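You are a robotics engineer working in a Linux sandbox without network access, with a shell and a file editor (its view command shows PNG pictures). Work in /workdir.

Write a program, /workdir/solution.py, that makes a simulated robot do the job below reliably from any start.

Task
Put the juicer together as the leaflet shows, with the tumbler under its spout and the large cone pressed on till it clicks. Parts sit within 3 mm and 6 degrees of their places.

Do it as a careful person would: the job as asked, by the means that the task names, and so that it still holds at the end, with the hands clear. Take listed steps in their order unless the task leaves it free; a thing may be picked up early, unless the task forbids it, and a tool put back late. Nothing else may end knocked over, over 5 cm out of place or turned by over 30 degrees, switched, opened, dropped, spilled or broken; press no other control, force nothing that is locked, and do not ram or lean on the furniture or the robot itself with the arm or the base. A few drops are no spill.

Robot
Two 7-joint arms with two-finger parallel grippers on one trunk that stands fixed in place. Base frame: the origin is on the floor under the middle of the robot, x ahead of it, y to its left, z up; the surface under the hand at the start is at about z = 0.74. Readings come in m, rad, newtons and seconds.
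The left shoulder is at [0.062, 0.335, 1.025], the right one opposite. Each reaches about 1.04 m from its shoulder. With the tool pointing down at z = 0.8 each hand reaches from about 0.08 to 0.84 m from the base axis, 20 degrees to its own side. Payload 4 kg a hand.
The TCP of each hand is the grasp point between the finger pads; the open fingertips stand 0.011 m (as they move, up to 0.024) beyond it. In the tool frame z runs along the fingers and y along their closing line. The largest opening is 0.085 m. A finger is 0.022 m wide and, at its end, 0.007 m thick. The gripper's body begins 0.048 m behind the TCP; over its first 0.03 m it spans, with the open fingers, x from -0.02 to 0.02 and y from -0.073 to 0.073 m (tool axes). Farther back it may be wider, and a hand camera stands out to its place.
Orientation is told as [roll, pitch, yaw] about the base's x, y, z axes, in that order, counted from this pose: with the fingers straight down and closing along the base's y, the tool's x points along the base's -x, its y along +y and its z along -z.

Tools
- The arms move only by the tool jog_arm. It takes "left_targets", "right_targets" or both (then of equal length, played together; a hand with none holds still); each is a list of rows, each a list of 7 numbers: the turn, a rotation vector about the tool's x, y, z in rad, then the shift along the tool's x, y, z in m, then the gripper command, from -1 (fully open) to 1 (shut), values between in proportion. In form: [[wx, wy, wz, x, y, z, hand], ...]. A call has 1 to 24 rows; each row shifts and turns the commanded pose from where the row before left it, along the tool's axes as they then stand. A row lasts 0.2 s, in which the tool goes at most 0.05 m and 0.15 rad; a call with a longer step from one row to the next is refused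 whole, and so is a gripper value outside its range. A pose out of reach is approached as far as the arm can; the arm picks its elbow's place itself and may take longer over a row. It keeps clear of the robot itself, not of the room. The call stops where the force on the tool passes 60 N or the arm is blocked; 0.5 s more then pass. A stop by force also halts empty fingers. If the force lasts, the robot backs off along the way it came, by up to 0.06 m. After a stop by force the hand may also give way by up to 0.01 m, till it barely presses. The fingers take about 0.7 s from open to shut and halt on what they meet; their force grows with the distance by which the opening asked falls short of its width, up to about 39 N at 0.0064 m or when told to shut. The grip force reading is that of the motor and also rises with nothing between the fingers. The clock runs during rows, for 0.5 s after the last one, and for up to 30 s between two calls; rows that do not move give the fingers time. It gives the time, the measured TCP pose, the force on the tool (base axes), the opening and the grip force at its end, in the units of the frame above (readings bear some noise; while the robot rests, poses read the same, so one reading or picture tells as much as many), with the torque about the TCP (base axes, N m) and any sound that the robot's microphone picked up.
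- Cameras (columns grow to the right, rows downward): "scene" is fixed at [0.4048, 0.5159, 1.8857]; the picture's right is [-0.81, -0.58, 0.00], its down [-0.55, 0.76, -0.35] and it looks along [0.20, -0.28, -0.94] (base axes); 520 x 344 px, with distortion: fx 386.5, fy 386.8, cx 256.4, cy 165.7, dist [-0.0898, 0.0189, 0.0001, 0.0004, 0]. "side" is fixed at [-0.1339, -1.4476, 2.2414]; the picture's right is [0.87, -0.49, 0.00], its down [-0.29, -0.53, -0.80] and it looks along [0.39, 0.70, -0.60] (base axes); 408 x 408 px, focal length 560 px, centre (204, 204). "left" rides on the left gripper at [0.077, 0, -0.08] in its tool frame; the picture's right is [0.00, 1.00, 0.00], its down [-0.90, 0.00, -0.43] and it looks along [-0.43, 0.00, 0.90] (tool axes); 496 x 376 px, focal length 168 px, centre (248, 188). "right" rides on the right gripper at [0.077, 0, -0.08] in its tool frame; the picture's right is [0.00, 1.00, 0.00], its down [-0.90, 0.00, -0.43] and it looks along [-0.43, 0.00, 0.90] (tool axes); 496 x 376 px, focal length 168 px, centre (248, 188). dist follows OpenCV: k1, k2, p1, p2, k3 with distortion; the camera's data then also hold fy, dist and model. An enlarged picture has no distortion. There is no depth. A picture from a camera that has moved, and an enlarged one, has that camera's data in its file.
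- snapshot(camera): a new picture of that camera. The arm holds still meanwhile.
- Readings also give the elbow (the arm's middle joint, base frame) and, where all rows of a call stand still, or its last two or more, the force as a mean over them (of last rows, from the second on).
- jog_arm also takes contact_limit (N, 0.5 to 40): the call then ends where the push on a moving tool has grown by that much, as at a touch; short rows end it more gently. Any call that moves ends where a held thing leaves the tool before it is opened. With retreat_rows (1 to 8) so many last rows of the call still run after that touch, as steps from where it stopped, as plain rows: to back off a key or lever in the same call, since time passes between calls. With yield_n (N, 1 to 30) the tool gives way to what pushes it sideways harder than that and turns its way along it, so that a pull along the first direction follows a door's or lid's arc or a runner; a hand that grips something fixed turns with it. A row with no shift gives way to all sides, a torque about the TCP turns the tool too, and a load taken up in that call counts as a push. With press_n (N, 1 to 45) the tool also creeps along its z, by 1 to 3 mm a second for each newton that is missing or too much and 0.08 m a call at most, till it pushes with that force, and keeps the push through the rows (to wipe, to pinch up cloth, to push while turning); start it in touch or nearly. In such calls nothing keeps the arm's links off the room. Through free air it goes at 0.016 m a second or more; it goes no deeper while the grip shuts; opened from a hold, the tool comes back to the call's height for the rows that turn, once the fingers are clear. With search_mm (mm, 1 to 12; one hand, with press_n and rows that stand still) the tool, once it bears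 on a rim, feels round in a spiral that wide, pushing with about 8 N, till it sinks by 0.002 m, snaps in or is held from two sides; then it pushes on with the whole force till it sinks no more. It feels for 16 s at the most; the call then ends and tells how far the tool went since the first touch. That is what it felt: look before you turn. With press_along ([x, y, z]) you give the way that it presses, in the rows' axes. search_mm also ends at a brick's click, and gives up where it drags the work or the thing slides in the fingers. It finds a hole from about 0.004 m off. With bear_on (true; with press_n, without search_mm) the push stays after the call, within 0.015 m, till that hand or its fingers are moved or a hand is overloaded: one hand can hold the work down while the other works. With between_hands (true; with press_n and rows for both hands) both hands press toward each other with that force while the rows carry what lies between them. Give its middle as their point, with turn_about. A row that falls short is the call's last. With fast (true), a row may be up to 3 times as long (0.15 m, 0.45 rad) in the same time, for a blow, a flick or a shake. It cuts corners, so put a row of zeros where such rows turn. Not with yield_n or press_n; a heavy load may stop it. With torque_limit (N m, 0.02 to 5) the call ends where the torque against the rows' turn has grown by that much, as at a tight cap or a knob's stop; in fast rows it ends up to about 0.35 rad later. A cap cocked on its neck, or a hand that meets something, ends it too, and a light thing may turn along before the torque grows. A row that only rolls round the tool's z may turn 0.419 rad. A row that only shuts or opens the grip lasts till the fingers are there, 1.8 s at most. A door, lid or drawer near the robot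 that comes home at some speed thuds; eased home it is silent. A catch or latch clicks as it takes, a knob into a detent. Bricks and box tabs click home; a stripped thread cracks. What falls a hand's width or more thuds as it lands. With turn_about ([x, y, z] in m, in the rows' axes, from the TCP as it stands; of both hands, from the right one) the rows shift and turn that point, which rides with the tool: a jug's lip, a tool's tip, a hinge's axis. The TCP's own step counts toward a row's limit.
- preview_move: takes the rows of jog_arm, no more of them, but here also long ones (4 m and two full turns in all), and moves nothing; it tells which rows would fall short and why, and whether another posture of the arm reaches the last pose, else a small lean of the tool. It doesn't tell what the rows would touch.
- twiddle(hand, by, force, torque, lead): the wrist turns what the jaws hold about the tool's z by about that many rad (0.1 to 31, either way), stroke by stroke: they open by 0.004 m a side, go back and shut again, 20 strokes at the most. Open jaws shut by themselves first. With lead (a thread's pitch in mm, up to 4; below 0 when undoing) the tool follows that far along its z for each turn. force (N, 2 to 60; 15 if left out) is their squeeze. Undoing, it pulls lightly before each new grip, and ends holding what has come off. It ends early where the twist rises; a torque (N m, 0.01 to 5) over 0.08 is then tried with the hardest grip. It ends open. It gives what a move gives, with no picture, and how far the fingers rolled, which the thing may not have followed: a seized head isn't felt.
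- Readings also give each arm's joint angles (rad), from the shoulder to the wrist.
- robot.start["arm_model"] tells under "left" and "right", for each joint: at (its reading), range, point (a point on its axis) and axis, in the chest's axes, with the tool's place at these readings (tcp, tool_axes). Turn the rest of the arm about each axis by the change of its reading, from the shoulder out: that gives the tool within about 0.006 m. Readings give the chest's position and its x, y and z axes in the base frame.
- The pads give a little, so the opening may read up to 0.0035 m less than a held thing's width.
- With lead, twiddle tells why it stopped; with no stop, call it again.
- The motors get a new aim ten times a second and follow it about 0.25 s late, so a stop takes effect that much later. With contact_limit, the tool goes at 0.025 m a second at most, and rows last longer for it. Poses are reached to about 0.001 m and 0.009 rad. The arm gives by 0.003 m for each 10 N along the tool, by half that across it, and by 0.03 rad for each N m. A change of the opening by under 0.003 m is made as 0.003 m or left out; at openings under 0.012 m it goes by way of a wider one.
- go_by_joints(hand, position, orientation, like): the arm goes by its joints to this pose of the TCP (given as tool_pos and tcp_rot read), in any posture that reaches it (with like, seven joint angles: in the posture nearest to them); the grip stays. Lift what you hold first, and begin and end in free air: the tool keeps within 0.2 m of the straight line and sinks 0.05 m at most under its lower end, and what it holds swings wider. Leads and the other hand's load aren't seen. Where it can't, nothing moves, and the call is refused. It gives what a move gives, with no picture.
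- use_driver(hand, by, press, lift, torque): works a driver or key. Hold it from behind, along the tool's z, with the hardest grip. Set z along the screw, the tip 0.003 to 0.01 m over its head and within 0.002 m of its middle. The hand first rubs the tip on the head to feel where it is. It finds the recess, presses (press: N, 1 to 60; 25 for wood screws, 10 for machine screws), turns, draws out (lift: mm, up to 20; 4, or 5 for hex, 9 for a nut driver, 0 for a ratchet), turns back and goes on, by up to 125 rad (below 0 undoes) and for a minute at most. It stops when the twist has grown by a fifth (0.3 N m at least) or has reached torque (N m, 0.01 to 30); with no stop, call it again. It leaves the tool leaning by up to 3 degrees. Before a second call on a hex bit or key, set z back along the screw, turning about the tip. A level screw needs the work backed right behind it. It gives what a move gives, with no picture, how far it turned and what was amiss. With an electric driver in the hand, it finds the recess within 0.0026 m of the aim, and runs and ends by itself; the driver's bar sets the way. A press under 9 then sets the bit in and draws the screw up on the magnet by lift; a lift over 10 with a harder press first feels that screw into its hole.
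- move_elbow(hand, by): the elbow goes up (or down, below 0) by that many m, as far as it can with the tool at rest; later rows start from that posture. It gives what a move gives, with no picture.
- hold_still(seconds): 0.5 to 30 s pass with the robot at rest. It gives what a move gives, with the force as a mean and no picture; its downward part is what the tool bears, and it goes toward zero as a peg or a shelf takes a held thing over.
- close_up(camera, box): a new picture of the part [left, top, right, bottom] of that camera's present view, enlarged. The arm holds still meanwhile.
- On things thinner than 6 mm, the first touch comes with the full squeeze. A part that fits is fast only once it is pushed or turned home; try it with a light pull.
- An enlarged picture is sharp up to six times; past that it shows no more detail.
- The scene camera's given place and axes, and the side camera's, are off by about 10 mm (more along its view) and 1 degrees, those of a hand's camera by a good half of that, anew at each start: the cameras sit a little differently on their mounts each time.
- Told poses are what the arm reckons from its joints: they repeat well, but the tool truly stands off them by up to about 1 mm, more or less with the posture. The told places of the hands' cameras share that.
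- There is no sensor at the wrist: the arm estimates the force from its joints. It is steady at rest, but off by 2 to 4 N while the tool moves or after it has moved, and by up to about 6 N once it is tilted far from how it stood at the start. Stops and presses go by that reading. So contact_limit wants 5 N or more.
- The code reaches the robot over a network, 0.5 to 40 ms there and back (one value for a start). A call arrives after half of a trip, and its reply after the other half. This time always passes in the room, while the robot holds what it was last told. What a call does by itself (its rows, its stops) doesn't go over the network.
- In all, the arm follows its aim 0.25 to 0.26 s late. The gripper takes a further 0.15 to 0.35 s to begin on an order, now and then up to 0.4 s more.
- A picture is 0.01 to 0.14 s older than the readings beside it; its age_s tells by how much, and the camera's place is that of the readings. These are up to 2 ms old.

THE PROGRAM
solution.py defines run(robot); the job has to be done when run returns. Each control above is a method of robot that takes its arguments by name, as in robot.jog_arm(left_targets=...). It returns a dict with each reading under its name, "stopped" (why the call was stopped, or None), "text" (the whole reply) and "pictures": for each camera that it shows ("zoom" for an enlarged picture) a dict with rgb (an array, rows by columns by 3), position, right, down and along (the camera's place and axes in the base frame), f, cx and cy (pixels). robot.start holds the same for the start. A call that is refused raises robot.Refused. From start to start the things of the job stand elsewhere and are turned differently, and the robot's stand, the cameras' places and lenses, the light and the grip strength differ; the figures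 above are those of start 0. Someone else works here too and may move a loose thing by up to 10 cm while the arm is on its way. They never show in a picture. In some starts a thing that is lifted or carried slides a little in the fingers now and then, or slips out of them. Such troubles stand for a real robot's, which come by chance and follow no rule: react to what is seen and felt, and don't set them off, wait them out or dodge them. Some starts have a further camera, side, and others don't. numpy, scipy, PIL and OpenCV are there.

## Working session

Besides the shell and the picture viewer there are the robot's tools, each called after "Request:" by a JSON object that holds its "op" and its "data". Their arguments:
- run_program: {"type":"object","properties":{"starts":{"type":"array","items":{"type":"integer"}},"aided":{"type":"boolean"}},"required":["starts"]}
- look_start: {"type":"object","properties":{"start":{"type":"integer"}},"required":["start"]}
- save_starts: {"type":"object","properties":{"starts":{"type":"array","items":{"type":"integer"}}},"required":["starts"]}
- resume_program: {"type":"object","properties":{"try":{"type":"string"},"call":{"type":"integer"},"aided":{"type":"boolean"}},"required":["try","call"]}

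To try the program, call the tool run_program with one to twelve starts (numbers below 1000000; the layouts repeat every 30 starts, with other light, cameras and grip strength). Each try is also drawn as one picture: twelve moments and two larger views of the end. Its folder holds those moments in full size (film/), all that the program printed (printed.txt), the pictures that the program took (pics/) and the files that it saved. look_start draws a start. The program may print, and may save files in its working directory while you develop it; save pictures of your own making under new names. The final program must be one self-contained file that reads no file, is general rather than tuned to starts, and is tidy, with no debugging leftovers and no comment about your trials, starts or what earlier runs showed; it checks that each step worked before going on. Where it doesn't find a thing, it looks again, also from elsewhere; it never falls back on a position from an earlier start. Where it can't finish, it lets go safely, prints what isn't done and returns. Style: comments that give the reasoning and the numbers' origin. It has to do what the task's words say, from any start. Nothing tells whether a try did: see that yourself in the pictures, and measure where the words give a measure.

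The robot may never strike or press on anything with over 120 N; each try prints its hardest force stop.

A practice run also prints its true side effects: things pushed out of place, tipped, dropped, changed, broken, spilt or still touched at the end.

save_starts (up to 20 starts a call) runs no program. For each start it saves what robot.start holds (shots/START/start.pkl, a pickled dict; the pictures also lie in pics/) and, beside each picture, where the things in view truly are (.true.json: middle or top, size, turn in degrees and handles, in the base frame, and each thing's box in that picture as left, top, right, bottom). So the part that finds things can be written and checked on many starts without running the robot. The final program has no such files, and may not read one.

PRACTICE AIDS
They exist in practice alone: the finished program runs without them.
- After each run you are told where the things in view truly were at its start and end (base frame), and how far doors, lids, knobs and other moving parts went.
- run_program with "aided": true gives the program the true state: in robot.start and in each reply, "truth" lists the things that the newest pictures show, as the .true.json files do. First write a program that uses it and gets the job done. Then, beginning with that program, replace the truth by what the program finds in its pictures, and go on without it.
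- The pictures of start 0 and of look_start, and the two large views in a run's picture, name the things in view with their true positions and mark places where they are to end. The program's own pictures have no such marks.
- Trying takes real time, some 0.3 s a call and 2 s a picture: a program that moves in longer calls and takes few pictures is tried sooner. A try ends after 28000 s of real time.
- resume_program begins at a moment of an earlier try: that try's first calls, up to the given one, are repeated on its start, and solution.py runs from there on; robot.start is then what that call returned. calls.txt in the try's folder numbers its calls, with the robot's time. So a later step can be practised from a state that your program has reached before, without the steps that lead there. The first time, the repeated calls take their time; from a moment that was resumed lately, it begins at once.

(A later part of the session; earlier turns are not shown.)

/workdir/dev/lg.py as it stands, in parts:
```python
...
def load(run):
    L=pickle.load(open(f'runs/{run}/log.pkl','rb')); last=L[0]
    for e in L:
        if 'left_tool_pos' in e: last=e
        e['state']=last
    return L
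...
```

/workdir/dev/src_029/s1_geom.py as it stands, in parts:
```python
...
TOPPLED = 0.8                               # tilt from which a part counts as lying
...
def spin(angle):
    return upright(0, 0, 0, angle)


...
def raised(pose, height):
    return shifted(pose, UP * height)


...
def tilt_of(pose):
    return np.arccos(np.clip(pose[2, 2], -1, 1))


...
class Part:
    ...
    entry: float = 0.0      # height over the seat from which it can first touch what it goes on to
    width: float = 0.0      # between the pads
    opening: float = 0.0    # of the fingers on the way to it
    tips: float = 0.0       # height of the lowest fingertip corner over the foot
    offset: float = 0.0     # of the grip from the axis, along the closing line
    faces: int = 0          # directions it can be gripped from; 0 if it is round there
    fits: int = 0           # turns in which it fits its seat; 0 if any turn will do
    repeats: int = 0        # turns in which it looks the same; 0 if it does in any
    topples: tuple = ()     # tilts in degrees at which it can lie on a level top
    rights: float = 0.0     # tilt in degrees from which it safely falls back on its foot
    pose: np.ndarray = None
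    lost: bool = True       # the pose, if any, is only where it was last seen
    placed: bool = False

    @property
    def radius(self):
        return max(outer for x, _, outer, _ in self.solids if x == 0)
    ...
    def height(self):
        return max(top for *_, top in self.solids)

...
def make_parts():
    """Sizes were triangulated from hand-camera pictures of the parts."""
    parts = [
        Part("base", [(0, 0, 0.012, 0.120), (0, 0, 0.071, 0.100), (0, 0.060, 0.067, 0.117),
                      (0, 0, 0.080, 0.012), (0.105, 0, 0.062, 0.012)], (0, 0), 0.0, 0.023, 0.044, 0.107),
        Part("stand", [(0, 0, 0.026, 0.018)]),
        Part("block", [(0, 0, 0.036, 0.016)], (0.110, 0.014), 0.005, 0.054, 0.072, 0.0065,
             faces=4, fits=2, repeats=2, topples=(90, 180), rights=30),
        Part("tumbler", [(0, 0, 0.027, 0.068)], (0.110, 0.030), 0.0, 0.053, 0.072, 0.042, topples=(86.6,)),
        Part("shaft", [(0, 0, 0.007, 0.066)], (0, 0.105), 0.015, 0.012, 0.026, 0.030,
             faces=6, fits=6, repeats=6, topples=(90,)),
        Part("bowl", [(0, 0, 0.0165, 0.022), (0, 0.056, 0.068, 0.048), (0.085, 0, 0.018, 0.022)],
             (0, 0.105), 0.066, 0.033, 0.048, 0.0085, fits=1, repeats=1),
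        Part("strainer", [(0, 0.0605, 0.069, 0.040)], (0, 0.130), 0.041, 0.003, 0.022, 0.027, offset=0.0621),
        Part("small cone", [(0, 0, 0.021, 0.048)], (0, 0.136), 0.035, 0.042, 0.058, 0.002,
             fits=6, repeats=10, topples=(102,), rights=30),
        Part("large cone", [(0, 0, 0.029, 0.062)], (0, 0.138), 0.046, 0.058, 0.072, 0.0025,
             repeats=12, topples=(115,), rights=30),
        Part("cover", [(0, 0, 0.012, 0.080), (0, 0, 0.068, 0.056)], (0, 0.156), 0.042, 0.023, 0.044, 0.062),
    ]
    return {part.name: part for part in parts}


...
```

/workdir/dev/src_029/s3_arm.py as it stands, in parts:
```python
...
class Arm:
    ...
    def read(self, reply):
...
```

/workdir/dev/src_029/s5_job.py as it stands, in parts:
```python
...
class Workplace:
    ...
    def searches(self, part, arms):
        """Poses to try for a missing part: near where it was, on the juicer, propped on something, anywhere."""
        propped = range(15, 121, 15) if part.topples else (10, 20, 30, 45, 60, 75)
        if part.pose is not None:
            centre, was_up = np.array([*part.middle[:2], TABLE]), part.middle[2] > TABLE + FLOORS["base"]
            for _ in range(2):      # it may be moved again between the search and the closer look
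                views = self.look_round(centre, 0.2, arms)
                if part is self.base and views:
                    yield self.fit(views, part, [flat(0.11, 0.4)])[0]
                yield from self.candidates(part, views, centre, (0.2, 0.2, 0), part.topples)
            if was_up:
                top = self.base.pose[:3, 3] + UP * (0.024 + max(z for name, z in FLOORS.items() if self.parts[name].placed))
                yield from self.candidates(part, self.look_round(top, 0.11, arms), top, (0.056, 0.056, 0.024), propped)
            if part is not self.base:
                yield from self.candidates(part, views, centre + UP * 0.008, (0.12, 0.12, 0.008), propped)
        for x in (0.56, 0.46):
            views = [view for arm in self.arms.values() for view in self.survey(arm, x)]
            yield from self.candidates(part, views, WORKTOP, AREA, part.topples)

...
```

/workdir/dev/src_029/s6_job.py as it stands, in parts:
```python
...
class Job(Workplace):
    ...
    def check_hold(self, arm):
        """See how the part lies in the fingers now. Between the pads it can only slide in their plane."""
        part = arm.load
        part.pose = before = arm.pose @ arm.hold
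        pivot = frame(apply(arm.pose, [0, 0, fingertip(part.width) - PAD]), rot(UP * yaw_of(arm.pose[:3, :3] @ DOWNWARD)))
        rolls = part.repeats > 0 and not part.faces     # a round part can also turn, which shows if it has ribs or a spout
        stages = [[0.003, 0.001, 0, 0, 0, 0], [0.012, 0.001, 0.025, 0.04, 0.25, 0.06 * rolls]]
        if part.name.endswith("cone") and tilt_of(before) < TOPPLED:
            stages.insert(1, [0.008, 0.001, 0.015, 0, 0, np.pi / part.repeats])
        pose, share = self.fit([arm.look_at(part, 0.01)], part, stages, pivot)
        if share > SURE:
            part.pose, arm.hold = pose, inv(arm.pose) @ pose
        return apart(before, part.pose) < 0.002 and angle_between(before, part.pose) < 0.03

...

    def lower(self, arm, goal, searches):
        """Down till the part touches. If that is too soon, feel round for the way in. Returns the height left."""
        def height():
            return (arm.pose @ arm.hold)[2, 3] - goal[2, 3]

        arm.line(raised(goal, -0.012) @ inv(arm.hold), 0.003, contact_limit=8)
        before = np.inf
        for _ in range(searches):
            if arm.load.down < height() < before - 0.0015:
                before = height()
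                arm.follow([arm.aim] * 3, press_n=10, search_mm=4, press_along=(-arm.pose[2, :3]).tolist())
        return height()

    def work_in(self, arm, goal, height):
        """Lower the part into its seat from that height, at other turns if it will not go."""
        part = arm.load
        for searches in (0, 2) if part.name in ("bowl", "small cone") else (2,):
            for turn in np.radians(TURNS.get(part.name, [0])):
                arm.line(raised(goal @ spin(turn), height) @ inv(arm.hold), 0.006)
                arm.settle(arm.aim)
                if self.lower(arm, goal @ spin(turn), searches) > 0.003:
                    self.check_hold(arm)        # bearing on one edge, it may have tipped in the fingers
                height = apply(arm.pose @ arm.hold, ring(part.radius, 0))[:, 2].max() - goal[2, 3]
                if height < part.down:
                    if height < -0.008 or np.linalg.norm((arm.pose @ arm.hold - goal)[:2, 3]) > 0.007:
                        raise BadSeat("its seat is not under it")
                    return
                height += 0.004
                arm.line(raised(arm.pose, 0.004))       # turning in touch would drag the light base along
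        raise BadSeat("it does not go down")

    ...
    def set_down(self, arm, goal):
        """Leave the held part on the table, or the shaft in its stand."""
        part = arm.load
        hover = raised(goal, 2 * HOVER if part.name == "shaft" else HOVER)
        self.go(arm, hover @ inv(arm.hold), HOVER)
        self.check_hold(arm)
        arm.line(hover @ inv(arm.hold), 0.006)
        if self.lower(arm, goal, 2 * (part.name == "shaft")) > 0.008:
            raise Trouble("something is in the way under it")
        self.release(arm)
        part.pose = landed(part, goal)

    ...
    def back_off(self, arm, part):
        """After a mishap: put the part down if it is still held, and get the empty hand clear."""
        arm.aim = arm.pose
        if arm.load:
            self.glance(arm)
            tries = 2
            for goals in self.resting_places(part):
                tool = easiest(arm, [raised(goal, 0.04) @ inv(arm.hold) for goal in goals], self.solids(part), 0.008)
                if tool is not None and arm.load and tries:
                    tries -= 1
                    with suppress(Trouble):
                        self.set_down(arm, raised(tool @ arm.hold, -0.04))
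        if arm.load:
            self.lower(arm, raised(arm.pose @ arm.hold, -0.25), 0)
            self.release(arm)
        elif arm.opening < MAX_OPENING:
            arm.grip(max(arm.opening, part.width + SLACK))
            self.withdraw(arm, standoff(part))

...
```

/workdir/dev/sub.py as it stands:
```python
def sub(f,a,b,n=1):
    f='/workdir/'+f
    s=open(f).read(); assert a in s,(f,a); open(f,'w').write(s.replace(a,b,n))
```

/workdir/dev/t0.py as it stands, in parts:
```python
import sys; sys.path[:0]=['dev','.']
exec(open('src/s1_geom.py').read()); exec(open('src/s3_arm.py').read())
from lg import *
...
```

```bash
cd /workdir && cat src/s3_arm.py src/s4_plan.py
```

```text
# ---------------------------------------------------------------- the arms

MAX_OPENING = 0.085
UPPER_ARM, FOREARM, HAND = 0.4208, 0.3144, 0.3095   # from robot.start["arm_model"], to the TCP
REACH = 0.705               # shoulder to wrist, with the elbow still bent by a third of a radian each side
SIDE = {"left": 1, "right": -1}
CAMERA = frame((0.077, 0, -0.08), rot([0, -0.4444, 0]) @ rot(UP * np.pi / 2))   # on either hand, by the data sheet
FOCAL, MIDDLE = 168.5, np.array([248, 188])


def fingertip(opening):
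    """How far the tips stand beyond the TCP. The fingers swing on links 0.0572 m long."""
    return 0.011 + np.sqrt(0.0572 ** 2 - (opening / 2 - 0.0052) ** 2) - 0.0433


def hand_outline(opening):
    """Points on the fingers, body, camera and wrist in the tool frame, from the data sheet and pictures."""
    half, tip = opening / 2, fingertip(opening)
    sections = [(tip, 0.011, half + 0.007), (tip - 0.036, 0.011, half + 0.015), (tip - 0.046, 0.016, half + 0.030),
                (-0.048, 0.020, half + 0.031), (-0.074, 0.020, max(half + 0.031, 0.06)),
                (-0.080, 0.038, 0.060), (-0.150, 0.047, 0.047), (-0.360, 0.050, 0.050)]
    points = []
    for a, b in zip(sections, sections[1:]):
        for z, x, y in np.linspace(a, b, int((a[0] - b[0]) / (0.007 if a[0] > -0.07 else 0.025)) + 1, endpoint=False):
            points += [(i * x, j * y, z) for i in (-1, 0, 1) for j in (-1, 1)]
            points += [(i * x, j * (half if z > -0.048 else y / 3), z) for i in (-1, 1) for j in (-1, 1)]
    points += [(x, y, z) for x in (0.06, 0.095) for y in (-0.03, 0, 0.03) for z in (-0.068, -0.11)]
    points += [(0.085, y, z) for y in (-0.05, 0, 0.05) for z in (-0.15, -0.2)]
    return np.array(points)


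def shoulder(side):
    return np.array([0.06, 0.335 * SIDE[side], 1.025])


Posture = namedtuple("Posture", "span wrist_x twist bend roll")


def posture(side, poses):
    """For tool poses, with the elbow up: the wrist's distance from the shoulder and its x; its twist, bend and roll."""
    wrist = poses[..., :3, 3] - HAND * poses[..., :3, 2]
    line = wrist - shoulder(side)
    span = np.linalg.norm(line, axis=-1, keepdims=True)
    along = line / span
    over = UP - along * along[..., 2:]
    over /= np.linalg.norm(over, axis=-1, keepdims=True)
    length = np.clip(span, 0.2, 0.72)
    cosine = (UPPER_ARM ** 2 + length ** 2 - FOREARM ** 2) / (2 * UPPER_ARM * length)
    forearm = (along * length - UPPER_ARM * (cosine * along + np.sqrt(1 - cosine ** 2) * over)) / FOREARM
    across = np.cross(over, along)
    twist = np.arctan2(*((poses[..., :3, 2] * axis).sum(-1) for axis in (across, np.cross(across, forearm))))
    x, y, z = np.moveaxis(np.einsum("...i,...ij->...j", forearm, poses[..., :3, :3]), -1, 0)
    return Posture(span[..., 0], wrist[..., 0], twist, np.arccos(np.clip(z, -1, 1)), np.arctan2(y, x))


def excesses(side, poses):
    """For each limit of the arm, its reach first: zero where it is at ease, one at the limit.

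    The wrist bends by 2.04 rad and rolls by 3.05 rad at most; the arm places its elbow itself, hence the margins.
    With the wrist nearly straight or twisted to the side, the arm is apt to swing its elbow down to the table.
    """
    span, wrist_x, twist, bend, roll = posture(side, poses)
    return np.maximum(0, [(span - 0.65) / (REACH - 0.65), (0.38 - span) / 0.08, (0.3 - wrist_x) / 0.1,
                          (np.abs(twist) - 0.6) / 0.6, (bend - 1.7) / 0.25, (0.6 - bend) / 0.3, (np.abs(roll) - 2.2) / 0.5])


def strain(side, poses):
    excess = excesses(side, poses)
    return np.where(excess.max(0) > 1, np.inf, (excess ** 2).sum(0))


def within_reach(side, pose):
    """The pose, drawn level toward the shoulder as far as its height demands."""
    line = pose[:3, 3] - HAND * pose[:3, 2] - shoulder(side)
    level = np.hypot(*line[:2])
    excess = level - np.sqrt(max(REACH ** 2 - line[2] ** 2, 0.04))
    return pose if excess <= 0 else shifted(pose, [*(-excess * line[:2] / level), 0])


class Arm:
    def __init__(self, robot, side):
        self.robot, self.side = robot, side
        self.opening = MAX_OPENING      # as ordered
        self.load = None                # the part in the fingers
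        self.hold = None                # its pose in the tool frame
        self.mount = CAMERA             # the camera's pose in the tool frame
        self.grey = 0.0                 # the table's colour as this camera sees it
        self.sag = 0.0                  # how much lower the tool is than the arm reckons
        self.heard_snap = False
        # At home the hand is turned so that its last joint is mid-range.
        self.home = frame((0.48, 0.5 * SIDE[side], 1.08), tool_axes(np.pi + 0.37 * SIDE[side], 0))
        self.read(robot.start)
        self.aim = self.pose            # rows count from the commanded pose

    def read(self, reply):
        roll, pitch, yaw = reply[self.side + "_tcp_rot"]
        self.pose = frame(reply[self.side + "_tool_pos"] - UP * self.sag,
                          rot(UP * yaw) @ rot([0, pitch, 0]) @ rot([roll, 0, 0]) @ DOWNWARD)
        self.gap = reply[self.side + "_finger_gap"]
        self.force = np.array(reply[self.side + "_wrist_force"])
        self.joints = reply[self.side + "_joint angles"]
        self.heard_snap |= "snap" in str(reply.get("heard"))
        self.reply = reply

    def picture(self, box):
        return self.robot.close_up(camera=self.side, box=[int(edge) for edge in box])["pictures"]["zoom"]

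    def look(self, point=None, radius=None):
        """A view of the ball round the point, or of all that the camera sees."""
        centre = half = MIDDLE
        if point is not None:
            local = apply(inv(self.pose @ self.mount), point)
            half = MIDDLE * np.clip(FOCAL * radius / local[2] / MIDDLE[1], 1 / 6, 1)
            centre = np.clip(MIDDLE + FOCAL * local[:2] / local[2], half, 2 * MIDDLE - half)
        return View(self.picture([*(centre - half), *(centre + half)]), self.pose, self.mount, self.gap, self.grey)

    def look_at(self, part, margin):
        """A view of the part from close by. A fallen cone's ribs may lie any way, so it is enlarged less."""
        vague = part.name.endswith("cone") and tilt_of(part.pose) > TOPPLED
        return self.look(part.middle, (part.extent + margin) * (3 if vague else 1))

    def follow(self, poses, pressing=False, **options):
        """One row to each pose. Returns why the motion was stopped, or None. Unless `pressing`, a lag counts as a stop."""
        for first in range(0, len(poses), 24):
            rows, before = [], self.pose
            for pose in poses[first:first + 24]:
                step = inv(self.aim) @ pose
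                rows.append([*rotvec(step[:3, :3]).tolist(), *step[:3, 3].tolist(), float(1 - 2 * self.opening / MAX_OPENING)])
                self.aim = pose
            self.read(self.robot.jog_arm(**{self.side + "_targets": rows}, **options))
            just_now = "left the tool" in str(self.reply["stopped"])
            if self.load and (just_now or self.gap < 0.5 * self.load.width):
                self.load.pose, self.load.lost = (self.pose if just_now else before) @ self.hold, True
                self.aim, self.load = self.pose, None
                raise Trouble("it slipped out of the fingers")
            short = not pressing and (apart(self.aim, self.pose) > 0.012 or angle_between(self.aim, self.pose) > 0.08)
            if short and not (options or self.reply["stopped"]) and np.linalg.norm(self.force) > 12:
                self.line(self.pose)        # the commanded pose lies beyond an obstacle, and the arm would keep pressing
                return "it met something"
            if self.reply["stopped"] or short or "press_n" in options:
                self.aim = self.pose
                return self.reply["stopped"] or ("it fell short" if short else None)
        return None

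    def line(self, goal, step=0.02, **options):
        count = int(max(apart(self.aim, goal) / step, angle_between(self.aim, goal) / 0.1)) + 1
        down = frame(axes=DOWNWARD)
        return self.follow([pose @ down for pose in blend(self.aim @ down, goal @ down, count)], **options)

    def settle(self, goal, tolerance=0.0005):
        """Take out the lasting offset of the tool from its commanded pose. Each stop scatters too, hence the mean."""
        for count in (1, 2, 3):
            if apart(self.pose, goal) < tolerance and angle_between(self.pose, goal) < 10 * tolerance:
                break
            self.aim = toward(goal, self.pose, 1 / count)
            self.line(goal)
        self.aim = goal

    def unwind(self):
        """Up, and home by the joints, into a posture with the elbow up and every joint mid-range."""
        rise = self.home[2, 3] - self.pose[2, 3]
        if rise > 0.07 and self.line(within_reach(self.side, raised(self.pose, rise))):
            raise Trouble(f"the {self.side} arm does not come up")
        with suppress(self.robot.Refused):
            self.read(self.robot.go_by_joints(hand=self.side, position=self.home[:3, 3].tolist(),
                                              orientation=[0, 0, float(yaw_of(self.home[:3, :3] @ DOWNWARD))],
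                                              like=[-0.37, 0.4, 0, 1.3, 0, 1.45, 0]))
            self.aim = self.pose

    def grip(self, opening):
        self.opening = opening
        self.follow([self.aim])

    def outline(self):
        points = hand_outline(max(self.opening, self.gap))
        return points if self.load is None else np.concatenate([points, apply(self.hold, self.load.hull())])

    def sweep(self, goal, bow=np.zeros(3)):
        """Poses on the way to the goal, bowed out by that shift, turning the way round that the last joint allows.

        They lie closer together than any margin is wide, so no corner is cut between two of them.
        """
        pivot = frame(axes=DOWNWARD)
        if self.load and tilt_of(self.aim @ self.hold) < TOPPLED:
            pivot = self.hold       # so that an upright load stays upright
        a, b = self.aim @ pivot, goal @ pivot
        short, length = wrap(yaw_of(b) - yaw_of(a)), apart(a, b) + np.pi * np.linalg.norm(bow)
        best = None
        for turn in (short, short - np.copysign(2 * np.pi, short)):
            count = int(max(length / 0.012, abs(turn) / 0.07, (tilt_of(a) + tilt_of(b)) / 0.07)) + 1
            poses = [self.aim] + [pose @ inv(pivot) for pose in blend(a, b, count, turn)]
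            roll = np.unwrap(posture(self.side, np.array(poses)).roll)
            actual = -SIDE[self.side] * self.joints[6]
            end = abs(roll[-1] - roll[0] + actual + wrap(roll[0] - actual))
            if best is None or end < best[0]:
                best = end, poses
        return [shifted(pose, bow * np.sin(angle)) for pose, angle in zip(best[1], np.linspace(0, np.pi, len(best[1])))]

    def over(self, poses, solids, margin):
        """The poses at heights that clear the solids. A load stays as low as it can, to have little to fall if it slips."""
        outline, places = self.outline(), np.array([pose[:3, 3] for pose in poses])
        distance = np.linalg.norm(places[:, None, :2] - places[None, :, :2], axis=2)
        heights = places[:, 2] if self.load is None else np.full(len(poses), min(places[[0, -1], 2]))
        path = poses
        for _ in range(3):
            needed = np.array([pose[2, 3] + rise_to_clear(apply(pose, outline), solids, margin) for pose in path])
            needed[[0, -1]] = np.maximum(needed[[0, -1]], places[[0, -1], 2])
            heights = np.maximum(heights, (needed[None, :] - 2 * distance).max(1))     # climb two in one at most
            path = [within_reach(self.side, raised(pose, z - pose[2, 3])) for pose, z in zip(poses, heights)]

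    def route(self, goal, solids, margin):
        """The way to the goal. It bows out over the worktop where that eases the wrist or keeps a load lower."""
        start, end = self.aim[:2, 3], goal[:2, 3]
        least, best = np.inf, None
        for bow in (np.zeros(3), *ring(0.05, 0, 8), *ring(0.11, 0, 8), *ring(0.18, 0, 12)):
            astray = bow.any() and (np.abs((start + end) / 2 + bow[:2] - WORKTOP[:2]) > INNER).any()
            if np.linalg.norm(bow) < least and not astray:
                path = self.over(self.sweep(goal, bow), solids, margin)
                steps = np.linalg.norm(np.diff(path[:, :2, 3], axis=0), axis=1) / (np.linalg.norm(end - start) + 0.01)
                climb = steps @ (path[1:, 2, 3] - path[:, 2, 3].min()) if self.load else 0.0
                cost = np.linalg.norm(bow) + 8 * climb + excesses(self.side, path)[1:].max() ** 4
                if cost < least:
                    least, best = cost, list(path)
        return best

    def travel(self, goal, solids, margin=0.02):
        path = self.route(goal, solids, margin)
        stopped = self.follow(spaced([self.aim] + path + [goal], 0.04 if self.load is None else 0.02))
        if not stopped:
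            self.settle(goal, 0.003)
        if stopped or apart(self.pose, goal) > 0.006:
            raise Trouble(f"the {self.side} arm did not arrive: {stopped or 'out of reach'}")


def spaced(poses, step):
    """The path resampled into rows of at most `step` m and 0.12 rad, starting and ending gently."""
    marks = np.cumsum([0] + [max(apart(a, b) / step, angle_between(a, b) / 0.12, 1e-6) for a, b in zip(poses, poses[1:])])
    pace = np.ones(int(marks[-1]) + 2)
    pace[[0, -1]] = 0.5
    rows = []
    for mark in np.cumsum(pace) / pace.sum() * marks[-1]:
        i = min(np.searchsorted(marks, mark), len(poses) - 1)
        rows.append(toward(poses[i - 1], poses[i], (mark - marks[i - 1]) / (marks[i] - marks[i - 1])))
    return rows



# ---------------------------------------------------------------- choosing hand, grip and lean

SLACK = 0.007       # by which the fingers open to let go
HOVER = 0.015       # of a part over what it goes on to, before it is lowered
MAX_LEAN = 1.15     # any flatter, and the wrist would be on the table
PAD = 0.009         # from the fingertip back to the point of the pad that bears on a part


def grasp_frame(part, yaw, lean, side):
    """The tool in the part's frame."""
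    axes = tool_axes(yaw, lean)
    height = part.tips + 0.011 * abs(np.sin(lean)) + PAD * np.cos(lean)
    return frame(UP * max(height, part.tips + PAD) - axes @ [0, side * part.offset, fingertip(part.width) - PAD], axes)


def grasps_for(part, pose):
    """All grips on the part as it lies. The hand may lean against its axis by as much more as it is tilted."""
    tilt, count = tilt_of(pose), part.faces or 24
    yaws = np.arange(count) * 2 * np.pi / count
    if TOPPLED < tilt < np.pi - TOPPLED:    # its x axis is level then, and the fingers have to close nearly along it
        yaws = np.radians([side + turn for side in (-90, 90) for turn in ((0,) if part.faces else range(-40, 41, 10))])
    leans = [lean for lean in np.radians(np.arange(-180, 181, 5)) if abs(lean) < MAX_LEAN + tilt]
    tools = pose @ np.array([grasp_frame(part, yaw, lean, side) for yaw in yaws for lean in leans
                             for side in ((-1, 1) if part.offset else (0,))])
    # The fingertips, whose corners are bevelled by 5 mm, must stay above what the part rests on, and still cover it.
    corners = [(i * (0.006 + bevel), j * (part.opening / 2 + 0.007), fingertip(part.width) - bevel, 1)
               for bevel in (0, 0.005) for i in (-1, 1) for j in (-1, 1)]
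    rises = np.maximum(0, SHAPES[part.name].lowest(pose) - (tools[:, 2] @ np.transpose(corners)).min(1))
    return np.array([inv(pose) @ raised(tool, rise) for tool, rise in zip(tools, rises) if rise < PAD + 0.002])


def backed(pose, distance):
    return pose @ frame((0, 0, -distance))


def standoff(part):
    """How far the hand stands back from its grip to be clear of the part."""
    return part.height - part.tips + 0.035


@dataclass
class Plan:
    cost: float
    side: str
    part: Part
    grasp: np.ndarray       # the tool in the part's frame
    goal: np.ndarray        # the part where it is set down
    seat: np.ndarray = None     # the same in the base's frame, if it is on the juicer
    shove: bool = False         # the shut fingers push it there


def room(part, grasp, pose, solids, opening):
    """Least clearance of the hand, at its grip on the part and on its way there along the fingers."""
    own = solids_of([Part("", part.solids[1:], pose=np.eye(4))])
    outline = hand_outline(opening)
    points = np.concatenate([apply(backed(grasp, back), outline) for back in np.linspace(0, standoff(part), 5)])
    body = apply(pose @ grasp, outline[outline[:, 2] < -0.04])
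    return min(clearance(apply(pose, points), solids), clearance(points, own) + 0.008, body[:, 2].min() - TABLE - 0.01)


def tightness(space):
    """Price of a clearance. Two millimetres are needed for the errors of sight and reach."""
    return 2 * max(0, 1 - space / 0.014) ** 2 if space > 0.002 else np.inf


def awkwardness(side, poses):
    """Strain of the arm, plus a price for leaning, which is higher with the camera underneath."""
    lean = np.arccos(np.clip(-poses[..., 2, 2], -1, 1))
    return strain(side, poses) + np.where(lean < MAX_LEAN, 2 * lean ** 2, np.inf) + 0.15 * np.maximum(0, -poses[..., 2, 0])


def plan_move(part, start, goals, solids, entry=0.0, loose_turn=0.0, failed=()):
    """The easiest way to take the part from `start` to one of the `goals` in one grip, or None.

    With the fingers upright the arms reach neither the top of the juicer nor the far parts, so the hand may
    lean. `loose_turn` keeps room for a turn at the goal that is only known once the part is in the hand.
    Grips close to the tool poses in `failed` cost extra.
    """
    grasps, goals, sides = grasps_for(part, start), np.array(goals), list(SIDE)
    taken, set_down = start @ grasps, goals[:, None] @ grasps
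    costs = []
    for side in sides:
        cost = awkwardness(side, taken) + strain(side, raised(taken, 0.03)) + awkwardness(side, set_down)
        for turn in {-loose_turn, loose_turn}:
            cost += strain(side, raised((goals @ spin(turn))[:, None] @ grasps, entry + HOVER)) / (1 + (turn != 0))
        for tool in failed:
            cost += 0.5 * (np.linalg.norm(taken - tool, axis=(1, 2)) < 0.7)
        costs.append(cost + 0.1 * np.abs(posture(side, taken).roll - posture(side, set_down).roll))
    costs = np.array(costs)
    least, best, at_start = np.inf, None, {}
    for index in np.argsort(costs, axis=None):
        i, j, k = np.unravel_index(index, costs.shape)
        if costs[i, j, k] >= least:
            break
        if k not in at_start:
            at_start[k] = tightness(room(part, grasps[k], start, solids, part.opening))
        if np.isfinite(at_start[k]):
            cost = costs[i, j, k] + at_start[k] + tightness(room(part, grasps[k], goals[j], solids, part.width + SLACK))
            if cost < least:
                least, best = cost, Plan(cost, sides[i], part, grasps[k], goals[j])
    return best


def overshot(shift):
    """A hand that pushes or drags has to go a centimetre farther than the part."""
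    return shift * (1 + 0.01 / np.linalg.norm(shift))


def plan_shove(part, shift, solids, failed, riders=()):
    """The easiest way to push the part by that shift, or None. Shut fingers need little room and may lean any way."""
    way, heading = shift / np.linalg.norm(shift), np.arctan2(shift[1], shift[0])
    centre, outline, own = apply(part.pose, UP * part.height / 2), hand_outline(0), solids_of([part])
    behind = centre + (((apply(part.pose, part.hull()) - centre) @ way).min() - 0.02) * way
    plans = []
    for lean, quarter in product((np.zeros(3), *ring(0.3, 0, 8), *ring(0.6, 0, 12)), range(4)):
        tool = backed(frame(behind, rot(lean) @ tool_axes(heading + quarter * np.pi / 2, 0)), fingertip(0))
        swept = np.concatenate([apply(tool, outline) + share * overshot(shift) for share in np.linspace(0, 1, 5)])
        rise = rise_to_clear(swept, solids[solids[:, 4] < TABLE + 0.015], 0.003)      # over the table or the base's foot
        if rise > 0.005:
            continue
        tool = raised(tool, rise)
        path = np.array([raised(tool, 0.04), tool, shifted(tool, overshot(shift))])
        upper = apply(tool, outline[outline[:, 2] < -0.02])     # only the fingertips may touch
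        space = min(clearance(swept + UP * rise, solids), clearance(upper + 0.01 * way, own),
                    clearance(upper + 0.025 * way, solids_of(riders)))
        cost = lean @ lean + tightness(space) + 0.5 * sum(np.linalg.norm(tool - other) < 0.7 for other in failed)
        plans += [Plan(cost + strain(side, path).max(), side, part, inv(part.pose) @ tool,
                       shifted(part.pose, overshot(shift)), shove=True) for side in SIDE]
    return min((plan for plan in plans if np.isfinite(plan.cost)), key=lambda plan: plan.cost, default=None)


def seats(part, base):
    """All poses in which the part sits on the juicer."""
    count = part.fits or 24
    return [base.pose @ upright(part.seat[0], 0, part.seat[1], 2 * np.pi * i / count) for i in range(count)]


def easiest(arm, poses, solids, margin=0.015):
    """Of the given tool poses, the clear one that strains the arm least; None if there is none."""
    poses, outline = np.array(poses), arm.outline()
    costs = strain(arm.side, poses) + 0.05 * np.abs(posture(arm.side, poses).roll) + 0.002 * np.arange(len(poses))
    for i in np.argsort(costs):
        if np.isfinite(costs[i]) and rise_to_clear(apply(poses[i], outline), solids, margin) <= 0:
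            return poses[i]
    return None


def viewpoints(target, direction, distance):
    """Tool poses whose camera looks at the target along the direction, rolled every way about it."""
    direction = np.asarray(direction, float) / np.linalg.norm(direction)
    axes = rot(np.cross(-UP, direction) / max(np.hypot(*direction[:2]), 1e-9) * np.arccos(-direction[2])) @ DOWNWARD
    return [frame(target - distance * direction, axes) @ spin(roll) @ inv(CAMERA) for roll in np.arange(24) * np.pi / 12]
```

```bash
cd /workdir && cat dev/sub.py dev/rep.sh dev/fin.py; ls runs | tail -15; df -h . | tail -1
```

```text
def sub(f,a,b,n=1):
    f='/workdir/'+f
    s=open(f).read(); assert a in s,(f,a); open(f,'w').write(s.replace(a,b,n))
#!/bin/bash
cd /workdir
for r in runs/$1_*; do echo -n "${r#*start}: "; tail -1 $r/trace.txt | sed 's/  */ /g' | tr '\n' ' '; awk '/find_sag/&&NF==5{printf "%s ",$5} /attend ========/{n=$5 $6} /misfit/&&$4<9{printf "%s %s|",substr(n,1,2),$4}' $r/trace.txt; echo; grep -E "TROUBLE|STOP" $r/trace.txt | grep -v "held thing" | sed 's/  */ /g' | cut -c1-110; done
exec(open('dev/env.py').read())
P=make_parts(); A=[]
names=("block","tumbler","shaft","bowl","strainer","small cone","large cone","cover")
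print(names)
for run in [r for r in RUNS if re.search(sys.argv[1],r)]:
    L=load(run); T={}
    for e in L[::-1]:
        for k,v in true_poses(e.get('truth') or []).items(): T.setdefault(k,v)
        if len(T)>=10: break
    ax=np.mean([T[n][:2,3] for n in ('base','shaft','small cone','large cone') if np.linalg.norm((T[n]-T['base'])[:2,3])<.004],0)
    B=T['base'].copy(); B[:2,3]=ax
    row=[np.linalg.norm((inv(B)@T[n])[:3,3]-[P[n].seat[0],0,P[n].seat[1]])*1e3 for n in names]
    row+=[np.linalg.norm((T['tumbler']-T['block'])[:2,3])*1e3,np.linalg.norm((T['cover']-T['strainer'])[:2,3])*1e3,np.linalg.norm((T['bowl']-T['strainer'])[:2,3])*1e3]
    print(run,np.array(row)); A.append(row)
print(np.median(A,0))
028_start154
028_start155
028_start156
029_start150
029_start153
029_start157
029_start158
029_start159
029_start160
029_start161
029_start162
029_start163
029_start164
029_start165
029_start166
/dev/vda        252G   13G   69G  16% /
```

```bash
cd /workdir && grep -n "lower\b\|'lower'\|\"lower\"" dev/*.py | head; cat > /tmp/e.py <<'EOF'
exec(open('dev/sub.py').read())
sub('src/s1_geom.py','''    topples: tuple = ()  ''','''    key: float = 0.0        # height over the seat up to which a wrong turn may be what stops it
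    topples: tuple = ()  ''')
sub('src/s1_geom.py','0.0085, fits=1, repeats=1)','0.0085, fits=1, repeats=1, key=0.0135)')
sub('src/s1_geom.py','fits=6, repeats=10, topples','fits=6, repeats=10, key=0.045, topples')
sub('src/s6_job.py','''        rolls = part.repeats > 0 and not part.faces     # a round part can also turn, which shows if it has ribs or a spout
        stages = [[0.003, 0.001, 0, 0, 0, 0], [0.012, 0.001, 0.025, 0.04, 0.25, 0.06 * rolls]]
        if part.name.endswith("cone") and tilt_of(before) < TOPPLED:
''','''        ribbed = part.name.endswith("cone")     # only ribs show a turn; the bowl's spout is hidden by the hand
        stages = [[0.003, 0.001, 0, 0, 0, 0], [0.012, 0.001, 0.025, 0.04, 0.25, 0.06 * ribbed]]
        if ribbed and tilt_of(before) < TOPPLED:
''')
sub('src/s6_job.py','''    def lower(self, arm, goal, searches):
        """Down till the part touches. If that is too soon, feel round for the way in. Returns the height left."""''','''    def lower(self, arm, goal, caught=np.inf):
        """Down till the part touches. If that is higher than `caught`, feel round for the way in. Returns the height left."""''')
sub('src/s6_job.py','''        for _ in range(searches):
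            if arm.load.down < height() < before - 0.0015:''','''        for _ in range(2):
            if caught < height() < before - 0.0015:''')
sub('src/s6_job.py','''        for searches in (0, 2) if part.name in ("bowl", "small cone") else (2,):
''','''        # Feeling round does nothing for a wrong turn but drag the base, so the turns are first tried without it.
        for caught in (part.key, part.down) if part.key else (part.down,):
''')
sub('src/s6_job.py','goal @ spin(turn), searches) > 0.003','goal @ spin(turn), caught) > 0.003')
sub('src/s6_job.py','''self.lower(arm, goal, 2 * (part.name == "shaft")) > 0.008''','''self.lower(arm, goal, part.down if part.name == "shaft" else np.inf) > 0.008''')
sub('src/s6_job.py','''raised(arm.pose @ arm.hold, -0.25), 0)''','''raised(arm.pose @ arm.hold, -0.25))''')
EOF
python /tmp/e.py && ./build.sh dev && grep -n "lower" dev/trace.py dev/hooks.py
```

```text
dev/hooks.py:13:_wrap(Job,'lower',None,lambda r,s,a,*g:f'{r*1e3:.1f} F {a.force} '+('searched' if 'search_mm' in LOG[-1]['kw'] else ''))
dev/offs.py:6:    last=S[-1]['n']; w=[e for e in L[last-14:last+1] if 'lower' in e['tag']]
dev/offs2.py:6:    last=S[-1]['n']; w=[e for e in L[last-14:last+1] if 'lower' in e['tag']]
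dev/offs3.py:4:    L=load(run); W=[e for e in L if re.search(f'seat:{name}.*lower',e['tag'])]
dev/sum.py:13:        elif t.startswith('lower') and abs(float(t.split()[1]))>3 and part!='small cone': out.append(f'{n} [{part}] {t}')
dev/t_cov.py:5:    R=Rep(run); S=[e['n'] for e in R.L if 'lower:cover' in e['tag'] and 'seat' in e['tag']]
1826 solution.py
dev/hooks.py:13:_wrap(Job,'lower',None,lambda r,s,a,*g:f'{r*1e3:.1f} F {a.force} '+('searched' if 'search_mm' in LOG[-1]['kw'] else ''))
```

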